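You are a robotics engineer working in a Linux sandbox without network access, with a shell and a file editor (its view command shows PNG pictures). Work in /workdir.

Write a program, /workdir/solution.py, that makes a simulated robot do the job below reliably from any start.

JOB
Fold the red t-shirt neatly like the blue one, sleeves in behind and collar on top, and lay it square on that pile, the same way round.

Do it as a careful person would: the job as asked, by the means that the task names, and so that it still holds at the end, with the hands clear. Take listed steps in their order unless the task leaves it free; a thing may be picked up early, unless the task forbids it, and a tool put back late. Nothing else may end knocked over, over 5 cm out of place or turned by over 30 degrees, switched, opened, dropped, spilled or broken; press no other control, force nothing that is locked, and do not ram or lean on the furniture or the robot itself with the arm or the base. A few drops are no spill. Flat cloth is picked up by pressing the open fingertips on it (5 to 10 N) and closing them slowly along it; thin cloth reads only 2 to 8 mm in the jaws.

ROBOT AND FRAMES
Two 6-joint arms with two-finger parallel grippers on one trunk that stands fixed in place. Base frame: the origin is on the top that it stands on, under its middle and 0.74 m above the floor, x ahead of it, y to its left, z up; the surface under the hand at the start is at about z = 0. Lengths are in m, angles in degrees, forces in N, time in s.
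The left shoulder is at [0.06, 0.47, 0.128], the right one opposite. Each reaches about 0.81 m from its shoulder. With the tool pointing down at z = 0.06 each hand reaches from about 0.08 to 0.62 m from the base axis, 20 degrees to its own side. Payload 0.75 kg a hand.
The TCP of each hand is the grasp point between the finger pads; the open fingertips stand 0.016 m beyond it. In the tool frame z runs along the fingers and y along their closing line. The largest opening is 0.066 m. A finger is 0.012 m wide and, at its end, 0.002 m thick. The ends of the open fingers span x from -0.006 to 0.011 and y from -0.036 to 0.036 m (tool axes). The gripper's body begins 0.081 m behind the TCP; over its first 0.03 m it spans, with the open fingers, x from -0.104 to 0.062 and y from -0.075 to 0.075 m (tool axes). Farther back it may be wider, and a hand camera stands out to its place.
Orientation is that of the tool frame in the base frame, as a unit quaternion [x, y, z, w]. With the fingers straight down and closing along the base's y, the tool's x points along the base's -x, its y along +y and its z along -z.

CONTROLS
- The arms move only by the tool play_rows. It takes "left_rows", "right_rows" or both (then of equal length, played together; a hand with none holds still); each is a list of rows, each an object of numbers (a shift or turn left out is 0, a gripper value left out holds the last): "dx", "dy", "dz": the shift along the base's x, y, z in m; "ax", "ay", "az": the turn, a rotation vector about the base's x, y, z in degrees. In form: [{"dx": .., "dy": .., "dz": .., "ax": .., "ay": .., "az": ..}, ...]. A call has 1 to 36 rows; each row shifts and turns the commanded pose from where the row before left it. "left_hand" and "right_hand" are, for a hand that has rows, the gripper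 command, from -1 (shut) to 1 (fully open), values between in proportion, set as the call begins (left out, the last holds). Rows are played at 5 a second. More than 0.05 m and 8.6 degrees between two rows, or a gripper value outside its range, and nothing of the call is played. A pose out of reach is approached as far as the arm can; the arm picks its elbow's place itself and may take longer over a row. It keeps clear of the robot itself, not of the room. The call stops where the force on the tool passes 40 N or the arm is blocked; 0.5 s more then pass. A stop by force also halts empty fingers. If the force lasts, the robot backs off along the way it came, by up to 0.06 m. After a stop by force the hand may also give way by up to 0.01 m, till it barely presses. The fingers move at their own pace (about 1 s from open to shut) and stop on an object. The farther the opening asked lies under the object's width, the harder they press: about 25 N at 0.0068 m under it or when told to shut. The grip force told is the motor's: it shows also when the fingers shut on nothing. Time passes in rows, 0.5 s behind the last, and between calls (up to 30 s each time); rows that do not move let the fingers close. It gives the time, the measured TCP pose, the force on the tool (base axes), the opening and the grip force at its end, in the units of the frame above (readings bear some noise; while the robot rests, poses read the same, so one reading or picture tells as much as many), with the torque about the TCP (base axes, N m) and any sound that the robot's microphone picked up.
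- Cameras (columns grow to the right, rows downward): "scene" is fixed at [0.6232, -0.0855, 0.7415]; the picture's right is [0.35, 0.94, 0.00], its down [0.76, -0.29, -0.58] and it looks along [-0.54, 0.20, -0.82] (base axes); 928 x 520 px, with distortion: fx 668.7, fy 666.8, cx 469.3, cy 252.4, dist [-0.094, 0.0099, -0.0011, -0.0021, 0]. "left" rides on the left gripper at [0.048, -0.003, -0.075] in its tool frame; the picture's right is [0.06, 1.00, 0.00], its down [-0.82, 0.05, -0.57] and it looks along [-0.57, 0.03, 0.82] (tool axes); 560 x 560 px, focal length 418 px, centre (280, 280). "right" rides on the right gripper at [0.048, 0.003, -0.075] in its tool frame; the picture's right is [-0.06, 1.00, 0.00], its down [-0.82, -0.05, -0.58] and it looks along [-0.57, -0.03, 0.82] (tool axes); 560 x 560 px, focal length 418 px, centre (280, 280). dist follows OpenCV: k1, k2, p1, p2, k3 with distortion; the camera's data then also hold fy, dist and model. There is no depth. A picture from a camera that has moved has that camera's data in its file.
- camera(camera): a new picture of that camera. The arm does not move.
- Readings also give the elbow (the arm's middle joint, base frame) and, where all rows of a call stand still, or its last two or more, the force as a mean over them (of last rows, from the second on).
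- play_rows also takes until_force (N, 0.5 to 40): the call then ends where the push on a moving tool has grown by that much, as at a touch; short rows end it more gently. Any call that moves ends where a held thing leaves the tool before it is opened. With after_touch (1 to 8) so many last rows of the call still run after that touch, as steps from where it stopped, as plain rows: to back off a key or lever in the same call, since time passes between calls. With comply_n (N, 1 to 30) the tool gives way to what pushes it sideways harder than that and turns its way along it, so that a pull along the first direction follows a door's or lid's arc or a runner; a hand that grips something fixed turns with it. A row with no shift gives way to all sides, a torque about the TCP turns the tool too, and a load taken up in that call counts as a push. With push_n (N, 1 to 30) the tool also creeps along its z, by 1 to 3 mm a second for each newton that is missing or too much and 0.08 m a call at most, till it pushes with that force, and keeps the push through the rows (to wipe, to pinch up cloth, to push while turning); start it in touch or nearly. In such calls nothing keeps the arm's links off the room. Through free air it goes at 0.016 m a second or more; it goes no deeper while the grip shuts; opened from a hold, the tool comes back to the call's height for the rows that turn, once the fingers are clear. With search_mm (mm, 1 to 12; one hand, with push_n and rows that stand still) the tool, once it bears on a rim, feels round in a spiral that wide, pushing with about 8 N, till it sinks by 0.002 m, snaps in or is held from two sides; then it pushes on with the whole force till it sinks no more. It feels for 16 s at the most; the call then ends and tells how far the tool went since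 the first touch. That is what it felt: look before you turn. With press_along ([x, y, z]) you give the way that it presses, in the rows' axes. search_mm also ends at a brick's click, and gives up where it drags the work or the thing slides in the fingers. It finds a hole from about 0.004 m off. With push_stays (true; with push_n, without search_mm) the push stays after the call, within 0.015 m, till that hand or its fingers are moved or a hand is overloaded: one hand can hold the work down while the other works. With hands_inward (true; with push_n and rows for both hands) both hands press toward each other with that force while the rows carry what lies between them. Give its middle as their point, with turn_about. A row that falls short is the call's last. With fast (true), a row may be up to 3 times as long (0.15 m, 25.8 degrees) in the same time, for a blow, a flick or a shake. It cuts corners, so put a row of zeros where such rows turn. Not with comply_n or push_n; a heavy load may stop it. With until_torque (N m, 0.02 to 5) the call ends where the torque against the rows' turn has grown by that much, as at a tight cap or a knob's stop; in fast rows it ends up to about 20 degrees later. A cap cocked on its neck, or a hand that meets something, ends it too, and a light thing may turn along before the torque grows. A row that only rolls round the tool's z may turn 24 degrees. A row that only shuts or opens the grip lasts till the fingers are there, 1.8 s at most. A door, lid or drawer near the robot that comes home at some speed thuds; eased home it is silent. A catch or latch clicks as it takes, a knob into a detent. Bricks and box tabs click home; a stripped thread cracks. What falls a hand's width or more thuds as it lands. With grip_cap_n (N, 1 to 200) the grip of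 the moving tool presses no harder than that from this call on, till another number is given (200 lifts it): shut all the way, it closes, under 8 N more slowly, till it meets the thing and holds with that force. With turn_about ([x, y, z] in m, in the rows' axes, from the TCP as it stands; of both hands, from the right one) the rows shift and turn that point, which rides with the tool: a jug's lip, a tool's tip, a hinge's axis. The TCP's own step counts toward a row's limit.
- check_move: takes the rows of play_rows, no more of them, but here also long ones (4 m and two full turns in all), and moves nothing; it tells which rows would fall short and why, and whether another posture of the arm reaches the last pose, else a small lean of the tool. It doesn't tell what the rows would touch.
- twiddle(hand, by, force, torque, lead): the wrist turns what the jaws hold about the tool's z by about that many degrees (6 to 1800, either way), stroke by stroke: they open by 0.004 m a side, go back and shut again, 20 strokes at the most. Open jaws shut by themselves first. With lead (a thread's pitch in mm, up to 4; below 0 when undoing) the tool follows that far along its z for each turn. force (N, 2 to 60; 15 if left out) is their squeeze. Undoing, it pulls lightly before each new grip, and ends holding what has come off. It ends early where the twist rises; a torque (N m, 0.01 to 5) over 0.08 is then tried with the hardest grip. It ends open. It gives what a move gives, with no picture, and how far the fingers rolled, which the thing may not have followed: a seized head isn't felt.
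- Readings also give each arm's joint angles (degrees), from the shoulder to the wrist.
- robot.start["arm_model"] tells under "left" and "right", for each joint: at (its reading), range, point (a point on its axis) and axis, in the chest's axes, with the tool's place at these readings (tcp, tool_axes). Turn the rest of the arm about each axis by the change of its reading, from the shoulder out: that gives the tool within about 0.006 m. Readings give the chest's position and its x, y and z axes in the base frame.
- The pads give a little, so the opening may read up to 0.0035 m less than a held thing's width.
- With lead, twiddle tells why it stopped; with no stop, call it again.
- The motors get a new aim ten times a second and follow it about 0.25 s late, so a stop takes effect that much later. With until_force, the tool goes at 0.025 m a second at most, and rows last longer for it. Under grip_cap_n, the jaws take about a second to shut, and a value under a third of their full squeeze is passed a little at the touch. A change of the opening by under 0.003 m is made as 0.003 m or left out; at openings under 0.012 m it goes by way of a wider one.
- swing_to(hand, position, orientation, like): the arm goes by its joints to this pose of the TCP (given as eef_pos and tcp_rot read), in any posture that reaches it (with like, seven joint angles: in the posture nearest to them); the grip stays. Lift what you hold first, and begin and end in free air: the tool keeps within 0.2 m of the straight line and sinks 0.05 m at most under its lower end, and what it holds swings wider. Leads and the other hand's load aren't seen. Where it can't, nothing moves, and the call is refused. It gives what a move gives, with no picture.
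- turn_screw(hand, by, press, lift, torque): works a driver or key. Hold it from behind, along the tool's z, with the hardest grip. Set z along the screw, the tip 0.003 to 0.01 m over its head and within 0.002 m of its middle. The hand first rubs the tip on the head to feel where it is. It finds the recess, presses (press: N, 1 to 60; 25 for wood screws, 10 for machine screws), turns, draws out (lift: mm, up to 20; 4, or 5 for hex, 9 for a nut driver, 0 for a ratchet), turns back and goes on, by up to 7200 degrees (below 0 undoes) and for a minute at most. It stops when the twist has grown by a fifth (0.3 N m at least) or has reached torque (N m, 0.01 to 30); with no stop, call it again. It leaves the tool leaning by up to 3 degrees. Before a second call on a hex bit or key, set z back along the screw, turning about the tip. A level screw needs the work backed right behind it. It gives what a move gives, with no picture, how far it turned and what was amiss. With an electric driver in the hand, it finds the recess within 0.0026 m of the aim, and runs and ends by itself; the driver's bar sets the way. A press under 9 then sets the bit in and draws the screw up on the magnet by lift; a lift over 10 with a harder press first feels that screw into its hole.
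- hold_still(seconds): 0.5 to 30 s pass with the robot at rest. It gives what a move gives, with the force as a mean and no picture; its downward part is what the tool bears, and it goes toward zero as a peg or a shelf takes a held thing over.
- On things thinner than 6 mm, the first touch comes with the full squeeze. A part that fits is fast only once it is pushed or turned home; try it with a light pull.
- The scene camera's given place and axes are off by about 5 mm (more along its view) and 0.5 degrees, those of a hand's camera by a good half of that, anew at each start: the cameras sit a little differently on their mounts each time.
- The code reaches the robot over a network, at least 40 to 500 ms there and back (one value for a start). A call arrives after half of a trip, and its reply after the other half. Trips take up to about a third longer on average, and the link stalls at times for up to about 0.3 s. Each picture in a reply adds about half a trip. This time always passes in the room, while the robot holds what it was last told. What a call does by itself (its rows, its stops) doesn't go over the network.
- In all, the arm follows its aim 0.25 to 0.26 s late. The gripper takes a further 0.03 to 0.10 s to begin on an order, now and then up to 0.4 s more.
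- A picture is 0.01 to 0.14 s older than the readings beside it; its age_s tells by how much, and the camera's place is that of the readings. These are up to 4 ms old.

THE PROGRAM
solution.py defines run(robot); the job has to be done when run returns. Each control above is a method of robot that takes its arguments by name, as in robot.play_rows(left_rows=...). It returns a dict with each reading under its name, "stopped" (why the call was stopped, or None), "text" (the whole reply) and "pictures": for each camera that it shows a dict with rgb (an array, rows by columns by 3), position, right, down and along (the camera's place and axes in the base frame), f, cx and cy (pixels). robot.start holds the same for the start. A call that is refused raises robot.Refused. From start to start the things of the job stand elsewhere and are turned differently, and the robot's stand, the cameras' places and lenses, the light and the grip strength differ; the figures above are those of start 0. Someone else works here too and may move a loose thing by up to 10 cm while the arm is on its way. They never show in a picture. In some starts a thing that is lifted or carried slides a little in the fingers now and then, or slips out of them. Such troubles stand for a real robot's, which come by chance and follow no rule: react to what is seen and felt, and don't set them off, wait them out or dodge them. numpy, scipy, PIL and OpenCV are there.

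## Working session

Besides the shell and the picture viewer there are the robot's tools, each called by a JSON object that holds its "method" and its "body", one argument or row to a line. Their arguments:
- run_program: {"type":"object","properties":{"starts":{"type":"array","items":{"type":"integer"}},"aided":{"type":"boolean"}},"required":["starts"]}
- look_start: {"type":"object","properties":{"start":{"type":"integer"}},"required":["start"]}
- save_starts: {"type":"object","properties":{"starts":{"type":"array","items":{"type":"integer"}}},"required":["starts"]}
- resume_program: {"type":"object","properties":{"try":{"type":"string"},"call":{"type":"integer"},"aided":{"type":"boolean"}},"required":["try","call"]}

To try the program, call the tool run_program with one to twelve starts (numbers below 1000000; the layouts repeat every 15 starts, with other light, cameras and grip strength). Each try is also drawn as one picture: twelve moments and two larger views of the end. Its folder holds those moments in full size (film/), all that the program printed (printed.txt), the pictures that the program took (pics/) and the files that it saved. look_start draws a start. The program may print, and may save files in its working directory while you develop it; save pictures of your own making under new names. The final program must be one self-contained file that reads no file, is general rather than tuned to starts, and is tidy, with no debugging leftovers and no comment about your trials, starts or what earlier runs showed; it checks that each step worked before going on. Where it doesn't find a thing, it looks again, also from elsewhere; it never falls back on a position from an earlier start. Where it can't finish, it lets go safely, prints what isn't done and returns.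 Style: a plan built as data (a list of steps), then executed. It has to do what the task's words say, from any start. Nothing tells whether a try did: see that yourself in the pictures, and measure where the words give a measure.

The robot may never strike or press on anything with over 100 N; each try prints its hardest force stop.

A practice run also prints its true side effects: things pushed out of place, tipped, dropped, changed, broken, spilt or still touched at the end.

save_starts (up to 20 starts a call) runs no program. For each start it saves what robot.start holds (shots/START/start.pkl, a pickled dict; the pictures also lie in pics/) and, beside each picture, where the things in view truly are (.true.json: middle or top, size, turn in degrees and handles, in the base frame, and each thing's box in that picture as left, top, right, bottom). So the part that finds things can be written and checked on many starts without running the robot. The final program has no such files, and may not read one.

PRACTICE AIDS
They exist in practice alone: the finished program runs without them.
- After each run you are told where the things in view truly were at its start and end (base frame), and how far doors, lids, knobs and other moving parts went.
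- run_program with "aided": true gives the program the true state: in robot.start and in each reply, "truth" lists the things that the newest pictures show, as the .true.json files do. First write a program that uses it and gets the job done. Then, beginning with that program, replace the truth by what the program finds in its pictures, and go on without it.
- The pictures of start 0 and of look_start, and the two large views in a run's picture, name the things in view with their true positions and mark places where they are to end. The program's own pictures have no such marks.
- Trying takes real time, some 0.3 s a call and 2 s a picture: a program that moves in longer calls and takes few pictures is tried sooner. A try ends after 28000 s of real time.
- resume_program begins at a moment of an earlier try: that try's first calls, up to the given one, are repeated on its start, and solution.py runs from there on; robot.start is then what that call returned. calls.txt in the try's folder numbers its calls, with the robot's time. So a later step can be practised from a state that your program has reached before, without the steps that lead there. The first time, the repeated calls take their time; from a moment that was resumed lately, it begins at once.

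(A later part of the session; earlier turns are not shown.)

View /workdir/runs/002_start0/film.png

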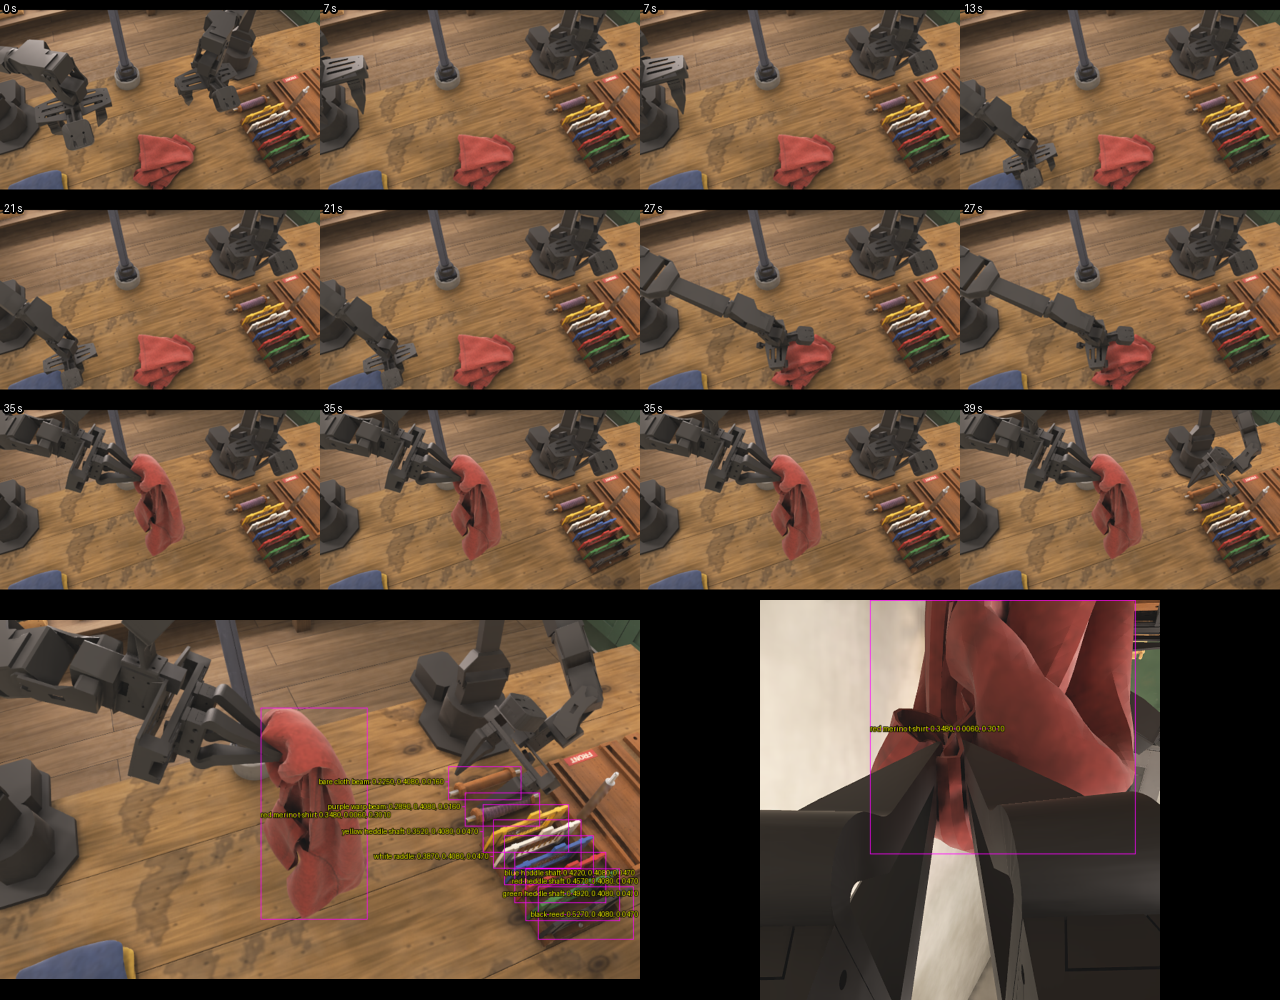

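```bash
cd /workdir; cat > dev/mont.py <<'EOF'
import sys,glob
from PIL import Image, ImageDraw
def mont(files,out,cols=3,w=560):
    ims=[Image.open(f).convert('RGB') for f in files]
    ims=[i.resize((w,int(i.height*w/i.width)),Image.LANCZOS) for i in ims]
    rows=[ims[i:i+cols] for i in range(0,len(ims),cols)]
    H=[max(i.height for i in r) for r in rows]
    M=Image.new('RGB',(w*cols,sum(H)));y=0;k=0
    for r,h in zip(rows,H):
        for j,i in enumerate(r):
            d=ImageDraw.Draw(i);t='/'.join(files[k].split('/')[1:]);d.rectangle((0,0,6*len(t)+4,12),fill='black');d.text((2,0),t,fill='white');M.paste(i,(j*w,y));k+=1
        y+=h
    M.save(out)
if __name__=='__main__':
    mont(sys.argv[3:],'pics/m.png',int(sys.argv[1]),int(sys.argv[2]))
EOF
python3 dev/mont.py 3 560 runs/002_start0/pics/0{02,04,07,13,17,20,23,27,30}*.png
```

```text
(no output)
```

View /workdir/pics/m.png

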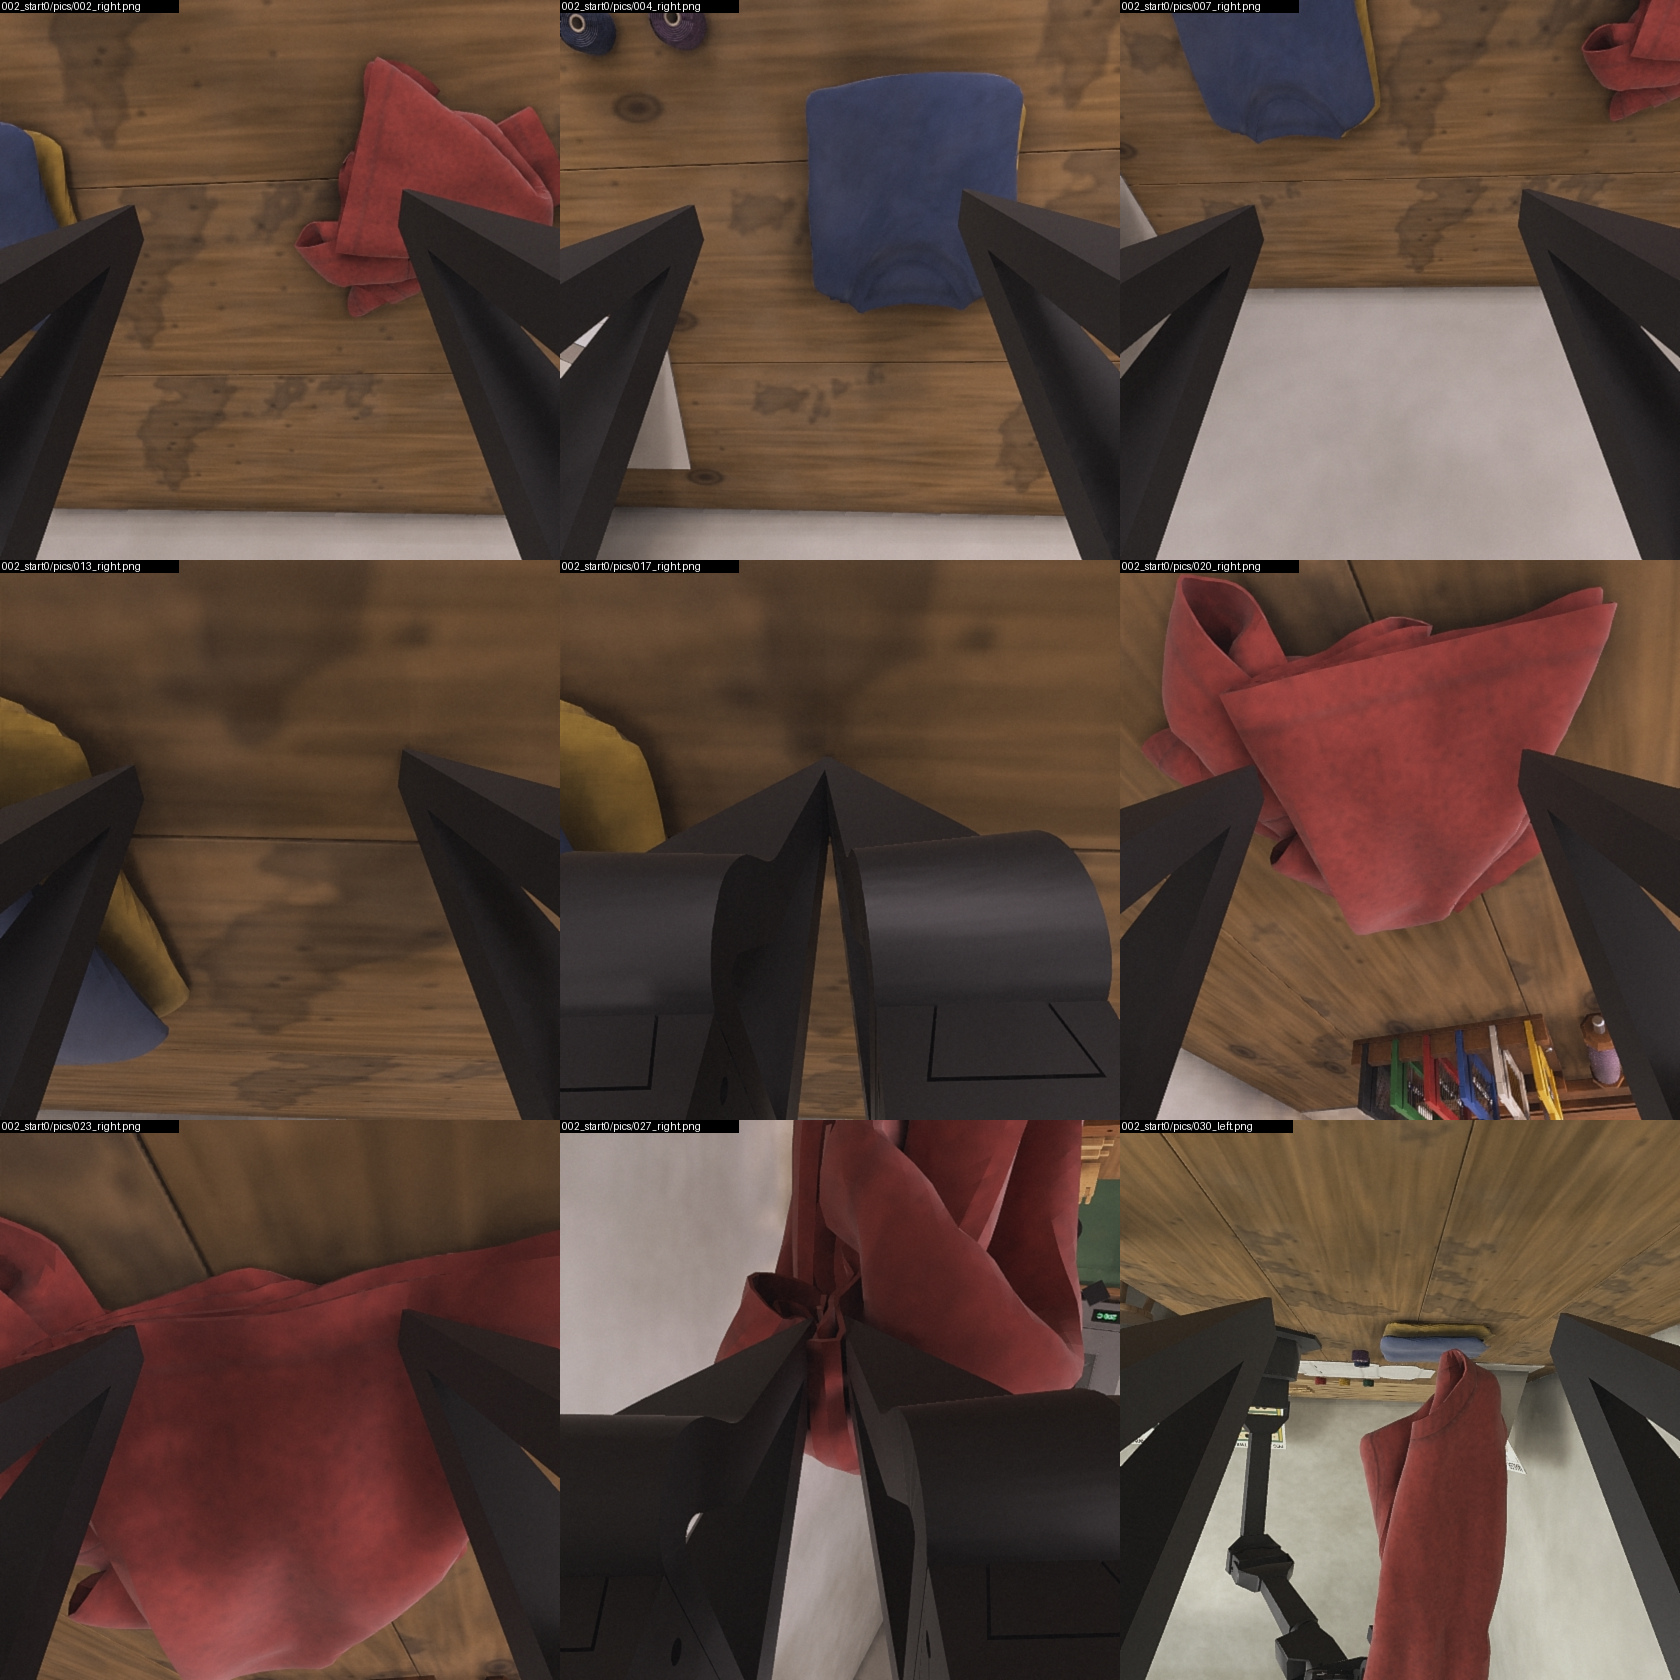

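```bash
cd /workdir && cat > dev/base.py <<'EOF'
import time, pickle
import numpy as np, cv2
from scipy.spatial.transform import Rotation as Rot
HANDS=('left','right')
SIDE={'left':1,'right':-1}
SH={'left':np.array([.06,.47,.128]),'right':np.array([.06,-.47,.128])}
DOWN=Rot.from_quat([0,1,0,0])
def unit(v): v=np.asarray(v,float); return v/(np.linalg.norm(v)+1e-12)
def head(v): return np.degrees(np.arctan2(v[1],v[0]))
def way(a): return np.array([np.cos(np.radians(a)),np.sin(np.radians(a))])
def wrap(a,m=360): return (a+m/2)%m-m/2
def leanrot(l): return Rot.from_rotvec([l[1],-l[0],0],degrees=True)
def rot(P): return leanrot(P[4:6])*Rot.from_euler('z',P[3],degrees=True)*DOWN
def topose(h,p,R):
    z=R.apply([0,0,1]); l=unit(z[:2])*np.degrees(np.arccos(np.clip(-z[2],-1,1)))
    yaw=head((leanrot(l).inv()*R).apply([-1,0,0])); az=head(p-.2*z-SH[h])
    return np.r_[p,az+wrap(yaw-az),l]
def joints(h,P):
    R=rot(P); z=R.apply([0,0,1]); w=P[:3]-.2*z-SH[h]; d=np.linalg.norm(w); az=head(w)
    a,b=.306,.3; dd=min(d,a+b-1e-6)
    el=np.degrees(np.arctan2(np.hypot(*w[:2]),w[2]))
    up=el-np.degrees(np.arccos((a*a+dd*dd-b*b)/(2*a*dd))); fo=el+np.degrees(np.arccos((b*b+dd*dd-a*a)/(2*b*dd)))
    F=Rot.from_euler('ZY',[az,fo],degrees=True)
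    e=(F.inv()*R).as_euler('ZYZ',degrees=True)
    return d,np.r_[az,up-11.3,fo-up+11.3,e]
def lean_for(h,p,toward=None,lim=.58,least=0):
    u=unit((np.array(p)-SH[h])[:2]) if toward is None else unit(toward)
    for l in range(least,90,2):
        d,q=joints(h,np.r_[p,0,u*l])
        if d<lim and q[4]<115: break
    return u*l
class Bot:
    def __init__(s,robot):
        s.r=robot; s.last=robot.start; s.n=0; s.t0=time.time(); s.T={}; s.note(s.last)
    def note(s,r):
        for t in r.get('truth') or []: s.T[t['name']]=t
    def shirt(s): return s.T['red merino t-shirt']
    def pose(s,h): return topose(h,np.array(s.last[h+'_eef_pos']),Rot.from_quat(s.last[h+'_tcp_rot']))
    def say(s,tag,goals):
        L=s.last
        for h,g in goals.items():
            e=s.pose(h)-g
            print(f"[{time.time()-s.t0:.0f}s t={L['t']}] {tag} {h[0]}",np.round(s.pose(h)[:3],3),'err',np.round(e[:3]*1000),np.round(e[3:]),'F',L[h+'_force'],'w',L[h+'_width'],L['stopped'] or '',[l for l in L['text'].split('\n') if 'reach' in l or 'sound' in l or 'short' in l] or '',flush=True)
    def path(s,paths,step=.045,turn=8,grip=None,hold=0,tag='',**kw):
        hands=list(paths); seq={h:[s.pose(h)] for h in hands}
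        for k in range(len(paths[hands[0]])):
            d={h:np.array(paths[h][k],float)-seq[h][-1] for h in hands}
            n=max(1,*(int(np.ceil(max(np.linalg.norm(v[:3])/step,(abs(v[3])+np.linalg.norm(v[4:]))/turn)-1e-6)) for v in d.values()))
            for h in hands:
                a=seq[h][-1]; seq[h]+=[a+d[h]*(i+1)/n for i in range(n)]
        rows={h:[dict(zip(['dx','dy','dz','ax','ay','az'],map(float,np.r_[b[:3]-a[:3],(rot(b)*rot(a).inv()).as_rotvec(degrees=True)]))) for a,b in zip(q,q[1:])]+[{'dx':0.}]*hold for h,q in seq.items()}
        for i in range(0,len(rows[hands[0]]),36):
            a={h+'_rows':rows[h][i:i+36] for h in hands}
            if grip is not None:
                for h in hands: a[h+'_hand']=float(np.clip(grip/.033-1,-1,1))
            s.last=s.r.play_rows(**a,**kw); s.note(s.last)
            if s.last['stopped']: break
        s.say(tag,{h:seq[h][-1] for h in hands})
        return s.last
    def go(s,goals,**kw): return s.path({h:[g] for h,g in goals.items()},**kw)
    def by(s,ds,**kw): return s.go({h:s.pose(h)+np.r_[d,np.zeros(6-len(d))] for h,d in ds.items()},**kw)
    def grip(s,hands,w,hold=0,**kw): return s.by({h:[0,0,0] for h in hands},grip=w,hold=hold,tag='grip',**kw)
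    def shot(s,c,tag=''):
        r=s.r.camera(camera=c); s.n+=1; s.note(r)
        pickle.dump(dict(r,last={k:v for k,v in s.last.items() if k!='pictures'}),open(f'shot_{s.n:03d}_{c}_{tag}.pkl','wb'))
        t=s.T.get('red merino t-shirt',{})
        print(f'[{time.time()-s.t0:.0f}s] shot',s.n,c,tag,{k:v for k,v in t.items() if k not in('name','box','corners','centre')},flush=True)
        return r['pictures'][c]
def view_pose(h,target,z=.47,r=.41):
    """hand high on its own side, camera aimed at target"""
    u=unit(np.array(target[:2])-SH[h][:2]); D=np.linalg.norm(np.array(target[:2])-SH[h][:2])
    r=min(r,D-.03)
    tilt=np.degrees(np.arctan2(D-r,z+.09))
    return np.r_[SH[h][:2]+u*r,z,head(u)+SIDE[h]*165,u*(35+tilt)]
EOF
cat dev/base.py > solution.py; cat >> solution.py <<'EOF'
def run(robot):
    b=Bot(robot)
    oc=np.array(b.shirt()['own_corners']); yp=b.T['folded blue t-shirt']['centre'][1]; yw=np.clip(0,yp+.36,yp+.45)
    u=unit((oc[3]-oc[2])[:2]); pts={'left':oc[3][:2]-u*.005,'right':oc[2][:2]+u*.0}
    G={}
    for h in HANDS:
        t=-SIDE[h]*u
        G[h]=np.r_[pts[h],.016,head(t),lean_for(h,np.r_[pts[h],.016],t,least=24)]
    b.go({h:np.r_[b.pose(h)[:2],.28,b.pose(h)[3:]] for h in HANDS},tag='up',grip=.045)
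    b.go({h:G[h]+[0,SIDE[h]*.03,.2,0,0,0] for h in HANDS},tag='over')
    b.go({h:G[h]+[0,0,.04,0,0,0] for h in HANDS},tag='hover')
    b.go({h:G[h]+[0,0,.03,0,0,0] for h in HANDS},tag='hover')
    for h in HANDS: b.shot(h,'hover')
    b.go({h:G[h] for h in HANDS},step=.015,tag='down')
    b.by({h:[0,0,0] for h in HANDS},hold=3,push_n=5,press_along=[0,0,-1],tag='press')
    b.grip(HANDS,0)
    b.by({h:[0,0,.1] for h in HANDS},tag='lift')
    def pair(x,z,w): 
        o={}
        for h in HANDS:
            p=np.array([x,yw+SIDE[h]*w/2,z]); o[h]=np.r_[p,-SIDE[h]*90,lean_for(h,p,[0.3,-SIDE[h]],least=40)]
        return o
    b.go(pair(.35,.36,.25),tag='lift'); b.shot('scene')
    b.go(pair(.35,.36,.36),tag='wide'); b.shot('scene')
    b.go(pair(.35,.36,.48),tag='taut',step=.005,until_force=5); b.shot('scene'); b.shot('left')
    w=np.linalg.norm(b.pose('left')[:3]-b.pose('right')[:3]); print('w',w); w-=.01
    W=[pair(.5,.33,w),pair(.5,.27,w),pair(.33,.10,w),pair(.2,.03,w)]
    b.path({h:[p[h] for p in W] for h in HANDS},step=.035,tag='lay')
    b.grip(HANDS,.04)
    b.by({h:[0,SIDE[h]*.03,.2] for h in HANDS},tag='off')
    b.go({h:view_pose(h,[.33,yw]) for h in HANDS},grip=.066,tag='view')
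    for c in ('left','right','scene'): b.shot(c,'top')
EOF
python3 -c "
exec(open('dev/base.py').read())
s=pickle.load(open('shots/0/start.pkl','rb'))
for h in HANDS:
    P=topose(h,np.array(s[h+'_eef_pos']),Rot.from_quat(s[h+'_tcp_rot'])); print(P,joints(h,P),s[h+'_joint angles'])
    for yw in (-.13,0,.17): 
        P=view_pose(h,[.33,yw]); print(np.round(P,2),joints(h,P))
"
```

```text
[ 0.3225      0.1439      0.2255     -0.34377365 -0.79900513  1.03367636] (np.float64(0.5172627662016567), array([-5.11792285e+01,  1.25439436e+01,  7.40994422e+01,  2.55664771e-02,
        9.46628476e+01, -5.08336670e+01])) [51.2, 12.7, 0.0, 74.0, 0.0, 94.7, 50.8]
[  0.23   0.1    0.47  99.23  24.16 -53.7 ] (np.float64(0.5053317490979182), array([-6.57722547e+01, -1.62289958e+01,  7.83047660e+01, -1.27222187e-14,
        5.90418900e+01, -1.65000000e+02]))
[  0.26   0.11   0.47 104.88  24.04 -41.85] (np.float64(0.5419798779156979), array([ -60.12400731,   -8.83407791,   64.45109073,    0.        ,
         76.11643955, -165.        ]))
[  0.31   0.19   0.47 116.99  25.47 -28.29] (np.float64(0.5586647978601545), array([ -48.0127875 ,   -7.24211855,   56.89468542,    0.        ,
         92.28094763, -165.        ]))
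[ 0.3108     -0.167       0.2569      0.45836379 -0.79935528 -0.6907273 ] (np.float64(0.5154965068826248), array([50.29632903,  7.69193798, 74.73765891,  0.17571426, 98.61242525,
       49.86269856])) [50.3, 7.8, 0.0, 74.7, 0.2, 98.7, 49.9]
[   0.31   -0.15    0.47 -113.45   23.67   29.81] (np.float64(0.5730066432460406), array([ 51.54629078,  -0.74972074,  49.28892889,   0.        ,
        93.39430636, 165.        ]))
[   0.26   -0.11    0.47 -104.88   24.04   41.85] (np.float64(0.5419798779156979), array([ 60.12400731,  -8.83407791,  64.45109073,   0.        ,
        76.11643955, 165.        ]))
[ 2.200e-01 -9.000e-02  4.700e-01 -9.787e+01  2.408e+01  5.707e+01] (np.float64(0.494655534945883), array([ 67.12633481, -18.02015068,  81.87905085,   0.        ,
        54.19896691, 165.        ]))
```

{"method": "run_program", "body": {
  "starts": [4,3,11,14],
  "aided": true
}}

```text
start 4: the program ran to its end; ended at 35 s after 24 calls; force stops 0; side effects: none; picture: runs/003_start4/film.png
truly, at the start (base frame, m): red merino t-shirt middle [0.413, -0.039, 0.023], its own corners (two of the hem, then the upper outer ends) [[0.322, -0.027, 0.002], [0.368, -0.106, 0.015], [0.435, -0.141, 0.011], [0.414, 0.069, 0.001]], the middle of its top edge [0.502, -0.107, 0.015], 24% lying open; yellow heddle shaft middle [0.352, 0.358, 0.047], turned -90.0 degrees; white raddle middle [0.387, 0.358, 0.047], turned -90.0 degrees; blue heddle shaft middle [0.422, 0.358, 0.047], turned -90.0 degrees; purple warp beam middle [0.289, 0.358, 0.016], turned -90.0 degrees; red heddle shaft middle [0.457, 0.358, 0.047], turned -90.0 degrees; green heddle shaft middle [0.492, 0.358, 0.047], turned -90.0 degrees; bare cloth beam middle [0.225, 0.358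, 0.016], turned -90.0 degrees; folded blue t-shirt middle [0.385, -0.434, 0.03], turned -89.0 degrees; black reed middle [0.527, 0.358, 0.047], turned -90.0 degrees; folded yellow t-shirt middle [0.391, -0.428, 0.01], turned -91.0 degrees
truly, at the end (base frame, m): red merino t-shirt middle [0.266, -0.01, 0.006], its own corners (two of the hem, then the upper outer ends) [[0.428, 0.148, 0.002], [0.439, -0.146, 0.003], [0.205, -0.23, 0.004], [0.198, 0.197, 0.007]], the middle of its top edge [0.268, -0.013, 0.006], 69% lying open
: 0.25, 'neck': [0.452, -0.001, 0.202]}
[133s t=16.7] wide l [0.352 0.18  0.37 ] err [ 2.  0. 10.] [ 0.  1. -1.] F [3.2, -3.7, 2.7] w 0.0032  
[133s t=16.7] wide r [ 0.35  -0.178  0.369] err [-0.  2.  9.] [-0.  1.  1.] F [3.4, 2.5, 2.8] w 0.002  
[137s] shot 4 scene  {'top_z': 0.373, 'own_corners': [[0.348, 0.152, 0.074], [0.348, -0.128, 0.076], [0.354, -0.168, 0.351], [0.353, 0.177, 0.36]], 'lies_open': 0.29, 'neck': [0.428, 0.004, 0.243]}
[175s t=20.2] taut l [0.347 0.238 0.362] err [-3. -2.  2.] [-0. -0. -1.] F [3.4, -5.4, 3.0] w 0.0032  
[175s t=20.2] taut r [ 0.347 -0.238  0.363] err [-3.  2.  3.] [ 1. -1.  1.] F [3.1, 5.2, 2.0] w 0.0022  
[180s] shot 5 scene  {'top_z': 0.369, 'own_corners': [[0.342, 0.147, 0.098], [0.347, -0.127, 0.1], [0.351, -0.229, 0.344], [0.349, 0.234, 0.353]], 'lies_open': 0.18, 'neck': [0.376, 0.006, 0.294]}
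[184s] shot 6 left  {'top_z': 0.369, 'own_corners': [[0.342, 0.147, 0.098], [0.347, -0.127, 0.099], [0.351, -0.229, 0.344], [0.349, 0.234, 0.353]], 'lies_open': 0.18, 'neck': [0.379, 0.006, 0.295]}
w 0.4767012796290776
[238s t=25.0] lay l [0.2   0.238 0.037] err [-0.  5.  7.] [-0.  1. -0.] F [2.8, -4.8, -0.4] w 0.0032  
[238s t=25.0] lay r [ 0.198 -0.238  0.036] err [-2. -5.  6.] [0. 1. 0.] F [2.5, 3.0, -0.5] w 0.0022  
[247s t=26.2] grip l [0.199 0.24  0.035] err [-1.  2. -1.] [0. 0. 0.] F [2.3, -1.7, -1.8] w 0.0403  
[247s t=26.2] grip r [ 0.197 -0.24   0.035] err [-1. -2. -1.] [-0. -0. -0.] F [0.3, 2.6, 0.2] w 0.0403  
[250s t=28.0] off l [0.197 0.268 0.226] err [-2. -2. -9.] [ 0. -1.  0.] F [0.2, 0.0, -2.9] w 0.0403  
[250s t=28.0] off r [ 0.196 -0.27   0.227] err [-1.  0. -8.] [ 0. -0. -1.] F [-0.1, 0.2, -1.8] w 0.0403  
[254s t=34.1] view l [0.27  0.115 0.471] err [5. 1. 1.] [-1. -2.  2.] F [-1.2, 4.2, -4.7] w 0.066  
[254s t=34.1] view r [ 0.269 -0.115  0.472] err [ 5. -0.  2.] [ 1. -2. -2.] F [-1.9, -3.1, -5.8] w 0.066  
[255s] shot 7 left top {'top_z': 0.027, 'own_corners': [[0.428, 0.148, 0.002], [0.439, -0.146, 0.003], [0.205, -0.23, 0.004], [0.198, 0.197, 0.007]], 'lies_open': 0.69, 'neck': [0.268, -0.013, 0.006]}
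[256s] shot 8 right top {'top_z': 0.027, 'own_corners': [[0.428, 0.148, 0.002], [0.439, -0.146, 0.003], [0.205, -0.23, 0.004], [0.198, 0.197, 0.007]], 'lies_open': 0.69, 'neck': [0.268, -0.013, 0.006]}
[257s] shot 9 scene top {'top_z': 0.027, 'own_corners': [[0.428, 0.148, 0.002], [0.439, -0.146, 0.003], [0.205, -0.23, 0.004], [0.198, 0.197, 0.007]], 'lies_open': 0.69, 'neck': [0.268, -0.013, 0.006]}

start 3: the program ran to its end; ended at 38 s after 24 calls; force stops 0; side effects: none; picture: runs/003_start3/film.png
truly, at the start (base frame, m): red merino t-shirt middle [0.357, -0.228, 0.023], its own corners (two of the hem, then the upper outer ends) [[0.269, -0.251, 0.002], [0.341, -0.307, 0.015], [0.415, -0.315, 0.011], [0.319, -0.128, 0.001]], the middle of its top edge [0.465, -0.259, 0.015], 24% lying open; yellow heddle shaft middle [0.352, 0.208, 0.047], turned -90.0 degrees; purple warp beam middle [0.289, 0.208, 0.016], turned -90.0 degrees; white raddle middle [0.387, 0.208, 0.047], turned -90.0 degrees; bare cloth beam middle [0.225, 0.208, 0.016], turned -90.0 degrees; blue heddle shaft middle [0.422, 0.208, 0.047], turned -90.0 degrees; folded blue t-shirt middle [0.385, -0.584, 0.03], turned -89.0 degrees; red heddle shaft middle [0.457, 0.208, 0.047], turned -90.0 degrees; folded yellow t-shirt middle [0.391, -0.578, 0.01], turned -91.0 degrees; green heddle shaft middle [0.492, 0.208, 0.047], turned -90.0 degrees; black reed middle [0.527, 0.208, 0.047], turned -90.0 degrees
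truly, at the end (base frame, m): red merino t-shirt middle [0.376, -0.272, 0.03], its own corners (two of the hem, then the upper outer ends) [[0.259, -0.254, 0.002], [0.384, -0.316, 0.006], [0.383, -0.307, 0.078], [0.406, -0.204, 0.001]], the middle of its top edge [0.463, -0.32, 0.007], 21% lying open
he shoulder); short by 0.004 m and 0.0 degrees)']
[211s] shot 5 scene  {'top_z': 0.38, 'own_corners': [[0.26, -0.253, 0.002], [0.372, -0.3, 0.075], [0.35, -0.296, 0.37], [0.405, -0.207, 0.001]], 'lies_open': 0.18, 'neck': [0.42, -0.337, 0.165]}
[215s] shot 6 left  {'top_z': 0.38, 'own_corners': [[0.26, -0.253, 0.002], [0.373, -0.299, 0.075], [0.35, -0.296, 0.37], [0.405, -0.207, 0.001]], 'lies_open': 0.18, 'neck': [0.422, -0.335, 0.165]}
w 0.2909199718135556
[230s t=27.3] lay l [ 0.368 -0.018  0.372] err [168. -25. 342.] [-3. -7. -4.] F [-2.5, 2.6, -2.9] w 0.0  ['left hand out of reach, approached as far as the arm can: row 1 (row 1: joint 3 at its end (1 is at the shoulder); short by 0.019 m and 3.0 degrees)']
[230s t=27.3] lay r [ 0.378 -0.304  0.358] err [178. -30. 328.] [-1.  0.  0.] F [-3.9, -1.6, -4.2] w 0.0021  ['left hand out of reach, approached as far as the arm can: row 1 (row 1: joint 3 at its end (1 is at the shoulder); short by 0.019 m and 3.0 degrees)']
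[247s t=29.3] grip l [ 0.37  -0.021  0.365] err [ 3. -3. -8.] [ 0. -1.  1.] F [-2.0, 0.8, -5.0] w 0.04  
[247s t=29.3] grip r [ 0.379 -0.304  0.358] err [ 1. -0.  0.] [ 0.  0. -0.] F [-0.5, -1.0, -1.3] w 0.04  
[252s t=30.5] off l [ 0.369 -0.02   0.365] err [  -1.  -28. -199.] [ 0. -0.  0.] F [1.2, -1.9, -0.9] w 0.04  ['left hand out of reach, approached as far as the arm can: row 1 (row 1: the arm is stretched; short by 0.035 m and 0.0 degrees)']
[252s t=30.5] off r [ 0.38  -0.305  0.398] err [   1.   30. -160.] [ 1. -0.  0.] F [-4.1, 1.0, -4.1] w 0.04  ['left hand out of reach, approached as far as the arm can: row 1 (row 1: the arm is stretched; short by 0.035 m and 0.0 degrees)']
[258s t=37.0] view l [0.237 0.082 0.504] err [ 10. -14.  34.] [-2. -8. 16.] F [1.4, -1.7, -0.4] w 0.066  
[258s t=37.0] view r [ 0.314 -0.159  0.473] err [ 3. -2.  3.] [ 1. -2. -1.] F [-2.6, -4.4, -7.9] w 0.066  
[260s] shot 7 left top {'top_z': 0.113, 'own_corners': [[0.259, -0.254, 0.002], [0.384, -0.316, 0.006], [0.383, -0.307, 0.078], [0.406, -0.204, 0.001]], 'lies_open': 0.21, 'neck': [0.463, -0.32, 0.007]}
[261s] shot 8 right top {'top_z': 0.113, 'own_corners': [[0.259, -0.254, 0.002], [0.384, -0.316, 0.006], [0.383, -0.307, 0.078], [0.406, -0.204, 0.001]], 'lies_open': 0.21, 'neck': [0.463, -0.32, 0.007]}
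[263s] shot 9 scene top {'top_z': 0.113, 'own_corners': [[0.259, -0.254, 0.002], [0.384, -0.316, 0.006], [0.383, -0.307, 0.078], [0.406, -0.204, 0.001]], 'lies_open': 0.21, 'neck': [0.463, -0.32, 0.007]}

start 11: the program ran to its end; ended at 38 s after 24 calls; force stops 0; side effects: none; picture: runs/003_start11/film.png
truly, at the start (base frame, m): red merino t-shirt middle [0.356, 0.22, 0.023], its own corners (two of the hem, then the upper outer ends) [[0.265, 0.213, 0.002], [0.326, 0.145, 0.015], [0.398, 0.125, 0.011], [0.336, 0.325, 0.001]], the middle of its top edge [0.457, 0.171, 0.015], 24% lying open; folded blue t-shirt middle [0.385, -0.184, 0.03], turned -89.0 degrees; folded yellow t-shirt middle [0.391, -0.178, 0.01], turned -91.0 degrees; yellow heddle shaft middle [0.352, 0.608, 0.047], turned -90.0 degrees; white raddle middle [0.387, 0.608, 0.047], turned -90.0 degrees; blue heddle shaft middle [0.422, 0.608, 0.047], turned -90.0 degrees; red heddle shaft middle [0.457, 0.608, 0.047], turned -90.0 degrees; purple warp beam middle [0.289, 0.608, 0.016], turned -90.0 degrees; black reed middle [0.527, 0.608, 0.047], turned -90.0 degrees; purple spool middle [0.24, -0.365, 0.011], turned -90.0 degrees
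truly, at the end (base frame, m): red merino t-shirt middle [0.296, 0.184, 0.007], its own corners (two of the hem, then the upper outer ends) [[0.479, 0.317, 0.002], [0.452, 0.026, 0.002], [0.236, -0.033, 0.006], [0.237, 0.405, 0.006]], the middle of its top edge [0.289, 0.18, 0.006], 71% lying open
much as was asked; the commanded pose now lies on the row's line, as far along as the tool got 
[244s t=24.2] taut r [ 0.34  -0.055  0.362] err [-10.   9.   2.] [ 1. -1.  1.] F [-3.3, -1.4, -4.6] w 0.0028 stopped in row 13 (left hand): the force on the tool changed by as much as was asked; the commanded pose now lies on the row's line, as far along as the tool got 
[247s] shot 5 scene  {'top_z': 0.363, 'own_corners': [[0.348, 0.317, 0.089], [0.336, 0.041, 0.087], [0.343, -0.069, 0.347], [0.35, 0.402, 0.346]], 'lies_open': 0.18, 'neck': [0.365, 0.165, 0.289]}
[248s] shot 6 left  {'top_z': 0.363, 'own_corners': [[0.348, 0.317, 0.089], [0.337, 0.04, 0.087], [0.343, -0.069, 0.347], [0.35, 0.402, 0.346]], 'lies_open': 0.18, 'neck': [0.364, 0.165, 0.289]}
w 0.4588608612640655
[273s t=28.9] lay l [0.24  0.402 0.054] err [40.  1. 24.] [0. 0. 1.] F [2.8, -2.7, -1.1] w 0.0039  ["left hand out of reach, approached as far as the arm can: row 18 (row 18: the arm would meet the robot's body; short by 0.017 m and 0.0 degrees)"]
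[273s t=28.9] lay r [ 0.227 -0.052  0.046] err [27. -4. 16.] [-0.  1.  0.] F [2.7, 5.3, -1.4] w 0.0028  ["left hand out of reach, approached as far as the arm can: row 18 (row 18: the arm would meet the robot's body; short by 0.017 m and 0.0 degrees)"]
[280s t=30.1] grip l [0.24  0.403 0.054] err [0. 2. 1.] [0. 1. 0.] F [2.2, 0.6, -0.4] w 0.04  
[280s t=30.1] grip r [ 0.227 -0.053  0.045] err [-1. -1. -1.] [ 0. -0. -0.] F [1.6, 2.7, -2.5] w 0.0398  
[283s t=31.8] off l [0.239 0.431 0.249] err [-1. -3. -5.] [ 0. -0. -0.] F [-0.3, -1.3, -1.3] w 0.04  
[283s t=31.8] off r [ 0.225 -0.083  0.237] err [-2. -0. -8.] [ 0. -1. -1.] F [-1.1, -0.6, -3.2] w 0.0398  
[290s t=38.0] view l [0.313 0.202 0.469] err [ 3.  4. -1.] [-1. -2.  0.] F [-2.7, 3.2, -5.0] w 0.0661  
[290s t=38.0] view r [ 0.222 -0.087  0.477] err [4. 5. 7.] [ 1. -2. -3.] F [-2.4, -3.4, -5.0] w 0.0658  
[291s] shot 7 left top {'top_z': 0.028, 'own_corners': [[0.479, 0.317, 0.002], [0.452, 0.026, 0.002], [0.236, -0.033, 0.006], [0.237, 0.405, 0.006]], 'lies_open': 0.71, 'neck': [0.289, 0.18, 0.006]}
[292s] shot 8 right top {'top_z': 0.028, 'own_corners': [[0.479, 0.317, 0.002], [0.452, 0.026, 0.002], [0.236, -0.033, 0.006], [0.237, 0.405, 0.006]], 'lies_open': 0.71, 'neck': [0.289, 0.18, 0.006]}
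[293s] shot 9 scene top {'top_z': 0.028, 'own_corners': [[0.479, 0.317, 0.002], [0.452, 0.026, 0.002], [0.236, -0.033, 0.006], [0.237, 0.405, 0.006]], 'lies_open': 0.71, 'neck': [0.289, 0.18, 0.006]}

start 14: the program ran to its end; ended at 39 s after 24 calls; force stops 0; side effects: none; picture: runs/003_start14/film.png
truly, at the start (base frame, m): red merino t-shirt middle [0.296, -0.079, 0.023], its own corners (two of the hem, then the upper outer ends) [[0.207, -0.061, 0.002], [0.247, -0.143, 0.015], [0.312, -0.182, 0.011], [0.305, 0.028, 0.001]], the middle of its top edge [0.381, -0.153, 0.015], 24% lying open; folded blue t-shirt middle [0.385, -0.484, 0.03], turned -89.0 degrees; yellow heddle shaft middle [0.352, 0.308, 0.047], turned -90.0 degrees; white raddle middle [0.387, 0.308, 0.047], turned -90.0 degrees; folded yellow t-shirt middle [0.391, -0.478, 0.01], turned -91.0 degrees; blue heddle shaft middle [0.422, 0.308, 0.047], turned -90.0 degrees; red heddle shaft middle [0.457, 0.308, 0.047], turned -90.0 degrees; purple warp beam middle [0.289, 0.308, 0.016], turned -90.0 degrees; green heddle shaft middle [0.492, 0.308, 0.047], turned -90.0 degrees; black reed middle [0.527, 0.308, 0.047], turned -90.0 degrees; purple spool middle [0.24, -0.665, 0.011], turned -90.0 degrees
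truly, at the end (base frame, m): red merino t-shirt middle [0.272, 0.001, 0.006], its own corners (two of the hem, then the upper outer ends) [[0.462, 0.123, 0.002], [0.424, -0.169, 0.002], [0.187, -0.203, 0.017], [0.208, 0.224, 0.009]], the middle of its top edge [0.264, 0.004, 0.012], 73% lying open
n': 0.24, 'neck': [0.44, -0.063, 0.225]}
[168s t=19.9] wide l [0.35  0.147 0.37 ] err [ 1.  1. 10.] [-1.  1. -1.] F [4.6, -3.9, 3.1] w 0.0033  
[168s t=19.9] wide r [ 0.354 -0.212  0.362] err [5. 2. 2.] [-1.  0.  0.] F [2.1, 2.3, 2.5] w 0.0033  
[171s] shot 4 scene  {'top_z': 0.397, 'own_corners': [[0.347, 0.087, 0.069], [0.339, -0.194, 0.104], [0.353, -0.21, 0.366], [0.354, 0.15, 0.356]], 'lies_open': 0.27, 'neck': [0.421, -0.046, 0.261]}
[215s t=23.3] taut l [0.347 0.2   0.363] err [-3. -6.  3.] [-0. -1. -1.] F [3.1, -5.8, 3.3] w 0.0033  
[215s t=23.3] taut r [ 0.351 -0.271  0.363] err [1. 3. 3.] [ 0. -1.  1.] F [3.4, 4.7, 2.9] w 0.0033  
[221s] shot 5 scene  {'top_z': 0.386, 'own_corners': [[0.339, 0.099, 0.096], [0.344, -0.176, 0.106], [0.351, -0.27, 0.367], [0.35, 0.204, 0.35]], 'lies_open': 0.17, 'neck': [0.376, -0.039, 0.31]}
[226s] shot 6 left  {'top_z': 0.385, 'own_corners': [[0.338, 0.099, 0.096], [0.341, -0.176, 0.106], [0.351, -0.27, 0.366], [0.35, 0.204, 0.35]], 'lies_open': 0.17, 'neck': [0.374, -0.039, 0.309]}
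w 0.4717180831810458
[257s t=28.1] lay l [0.2   0.203 0.037] err [-0.  6.  7.] [-1.  1. -1.] F [2.3, -5.0, 0.2] w 0.0033  
[257s t=28.1] lay r [ 0.2   -0.268  0.032] err [ 0. -3.  2.] [0. 1. 0.] F [2.9, 4.7, -0.1] w 0.0033  
[269s t=30.5] grip l [0.2   0.201 0.039] err [-0. -2.  2.] [ 1.  0. -1.] F [0.8, -1.5, 0.4] w 0.0402  
[269s t=30.5] grip r [ 0.201 -0.27   0.031] err [ 1. -2. -1.] [-1.  1. -1.] F [2.8, 0.5, 0.5] w 0.0402  
[272s t=32.8] off l [0.197 0.236 0.225] err [ -3.   5. -13.] [-0. -1.  2.] F [0.3, 0.0, -3.2] w 0.0402  
[272s t=32.8] off r [ 0.198 -0.301  0.228] err [-3. -1. -4.] [-0. -1. -0.] F [0.9, -1.2, -2.4] w 0.0402  
[278s t=38.8] view l [0.259 0.108 0.473] err [ 5. -0.  3.] [-0. -2.  2.] F [-2.2, 3.3, -6.7] w 0.066  
[278s t=38.8] view r [ 0.278 -0.119  0.47 ] err [ 2.  2. -0.] [ 1. -1. -2.] F [-2.0, -4.5, -5.9] w 0.066  
[279s] shot 7 left top {'top_z': 0.025, 'own_corners': [[0.462, 0.123, 0.002], [0.424, -0.169, 0.002], [0.187, -0.203, 0.017], [0.208, 0.224, 0.009]], 'lies_open': 0.73, 'neck': [0.264, 0.004, 0.012]}
[280s] shot 8 right top {'top_z': 0.025, 'own_corners': [[0.462, 0.123, 0.002], [0.424, -0.169, 0.002], [0.187, -0.203, 0.017], [0.208, 0.224, 0.009]], 'lies_open': 0.73, 'neck': [0.264, 0.004, 0.012]}
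[282s] shot 9 scene top {'top_z': 0.025, 'own_corners': [[0.462, 0.123, 0.002], [0.424, -0.169, 0.002], [0.187, -0.203, 0.017], [0.208, 0.224, 0.009]], 'lies_open': 0.73, 'neck': [0.264, 0.004, 0.012]}
```

```bash
cd /workdir; ls runs/003_start4/pics/*.png; python3 dev/mont.py 3 560 $(for s in 4 11 14; do ls runs/003_start$s/pics/*.png | tail -3; done) runs/003_start4/pics/01[0-9]_scene.png; head -12 runs/003_start3/printed.txt | cut -c1-200;  sed -n 9,22p runs/003_start4/printed.txt | cut -c1-200
```

```text
runs/003_start4/pics/000_left.png
runs/003_start4/pics/000_right.png
runs/003_start4/pics/000_scene.png
runs/003_start4/pics/006_left.png
runs/003_start4/pics/007_right.png
runs/003_start4/pics/014_scene.png
runs/003_start4/pics/016_scene.png
runs/003_start4/pics/018_scene.png
runs/003_start4/pics/019_left.png
runs/003_start4/pics/026_left.png
runs/003_start4/pics/027_right.png
runs/003_start4/pics/028_scene.png
[1s t=0.9] up l [ 0.288 -0.001  0.224] err [ -0.   1. -57.] [ 0. -0.  0.] F [0.7, -2.4, 0.5] w 0.045  ['left hand out of reach, approached as far as the arm can: row 1 (row 1: the arm is stretched; sh
[1s t=0.9] up r [ 0.369 -0.383  0.279] err [-0. -0. -1.] [-0.  0.  0.] F [-0.1, -0.4, -0.3] w 0.045  ['left hand out of reach, approached as far as the arm can: row 1 (row 1: the arm is stretched; sho
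[2s t=2.9] over l [ 0.298 -0.026  0.22 ] err [-23.  76.   3.] [45. -9. 16.] F [0.0, 0.2, -1.8] w 0.045  ['left hand out of reach, approached as far as the arm can: row 6 (row 6: the arm is stretched; 
[2s t=2.9] over r [ 0.383 -0.37   0.26 ] err [-32. -26.  44.] [-78.   7. -14.] F [-1.7, -0.4, 0.4] w 0.045  ['left hand out of reach, approached as far as the arm can: row 6 (row 6: the arm is stretch
[5s t=6.1] hover l [ 0.324 -0.133  0.064] err [ 3. -1.  8.] [ 1. -3.  3.] F [3.3, -6.0, 2.7] w 0.045  
[5s t=6.1] hover r [ 0.416 -0.316  0.056] err [ 2. -1.  0.] [ 0. -1.  0.] F [1.4, -0.6, 1.9] w 0.045  
[9s t=7.1] hover l [ 0.325 -0.133  0.064] err [ 3. -1. 18.] [ 1. -2.  3.] F [2.2, -5.0, 2.8] w 0.045  
[9s t=7.1] hover r [ 0.415 -0.317  0.046] err [-0. -2. -0.] [0. 0. 0.] F [0.8, 0.2, 1.4] w 0.045  
[11s] shot 1 left hover {'top_z': 0.06, 'own_corners': [[0.269, -0.251, 0.002], [0.341, -0.307, 0.015], [0.415, -0.315, 0.011], [0.319, -0.128, 0.001]], 'lies_open': 0.24, 'neck': [0.465, -0.259, 0.01
[13s] shot 2 right hover {'top_z': 0.06, 'own_corners': [[0.269, -0.251, 0.002], [0.341, -0.307, 0.015], [0.415, -0.315, 0.011], [0.319, -0.128, 0.001]], 'lies_open': 0.24, 'neck': [0.465, -0.259, 0.0
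[26s t=9.5] down l [ 0.324 -0.134  0.064] err [ 3. -1. 48.] [ 1. -2.  3.] F [1.4, -4.8, 2.3] w 0.045  
[26s t=9.5] down r [ 0.417 -0.315  0.018] err [2. 0. 2.] [-0.  0.  0.] F [1.5, -0.5, 5.0] w 0.045  
[11s] shot 1 left hover {'top_z': 0.06, 'own_corners': [[0.322, -0.027, 0.002], [0.368, -0.106, 0.015], [0.435, -0.14, 0.011], [0.414, 0.069, 0.001]], 'lies_open': 0.24, 'neck': [0.502, -0.107, 0.015]
[13s] shot 2 right hover {'top_z': 0.06, 'own_corners': [[0.322, -0.027, 0.002], [0.368, -0.106, 0.015], [0.435, -0.14, 0.011], [0.414, 0.069, 0.001]], 'lies_open': 0.24, 'neck': [0.502, -0.107, 0.015
[27s t=8.8] down l [0.411 0.061 0.017] err [-3. -3.  1.] [-0. -0. -0.] F [0.0, -0.7, 2.7] w 0.045  
[27s t=8.8] down r [ 0.435 -0.141  0.022] err [-0. -0.  6.] [0. 0. 0.] F [-1.2, -4.7, 13.5] w 0.0457  
[48s t=10.2] press l [0.412 0.06  0.016] err [ 1. -2. -1.] [ 0.  0. -1.] F [-0.8, -0.5, 7.9] w 0.045  
[48s t=10.2] press r [ 0.435 -0.141  0.022] err [-0. -0.  0.] [-0. -0.  0.] F [-0.9, -1.7, 5.8] w 0.045  
[77s t=12.2] grip l [0.412 0.058 0.016] err [-0. -2.  1.] [-0.  0. -0.] F [-1.3, 0.0, 8.1] w 0.0032  
[77s t=12.2] grip r [ 0.434 -0.141  0.021] err [-1.  1. -1.] [ 0. -0. -0.] F [1.7, 0.0, 1.5] w 0.0022  
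[93s t=13.5] lift l [0.407 0.064 0.089] err [ -5.   6. -27.] [-0. -2.  3.] F [0.2, -0.1, -2.5] w 0.0032  
[93s t=13.5] lift r [ 0.431 -0.141  0.106] err [ -3.  -1. -16.] [-0. -1. -1.] F [0.6, -1.0, -3.3] w 0.0022  
[118s t=15.5] lift l [0.358 0.118 0.365] err [ 9. -7.  5.] [ 0.  0. -0.] F [-1.0, -0.3, -3.3] w 0.0032  
[118s t=15.5] lift r [ 0.357 -0.12   0.361] err [7. 5. 1.] [ 0.  0. -1.] F [0.1, 0.3, -2.6] w 0.002  
[122s] shot 3 scene  {'top_z': 0.367, 'own_corners': [[0.396, 0.145, 0.074], [0.383, -0.119, 0.069], [0.362, -0.11, 0.344], [0.36, 0.116, 0.355]], 'lies_open': 0.25, 'neck': [0.452, -0.001, 0.202]}
[133s t=16.7] wide l [0.352 0.18  0.37 ] err [ 2.  0. 10.] [ 0.  1. -1.] F [3.2, -3.7, 2.7] w 0.0032  
```

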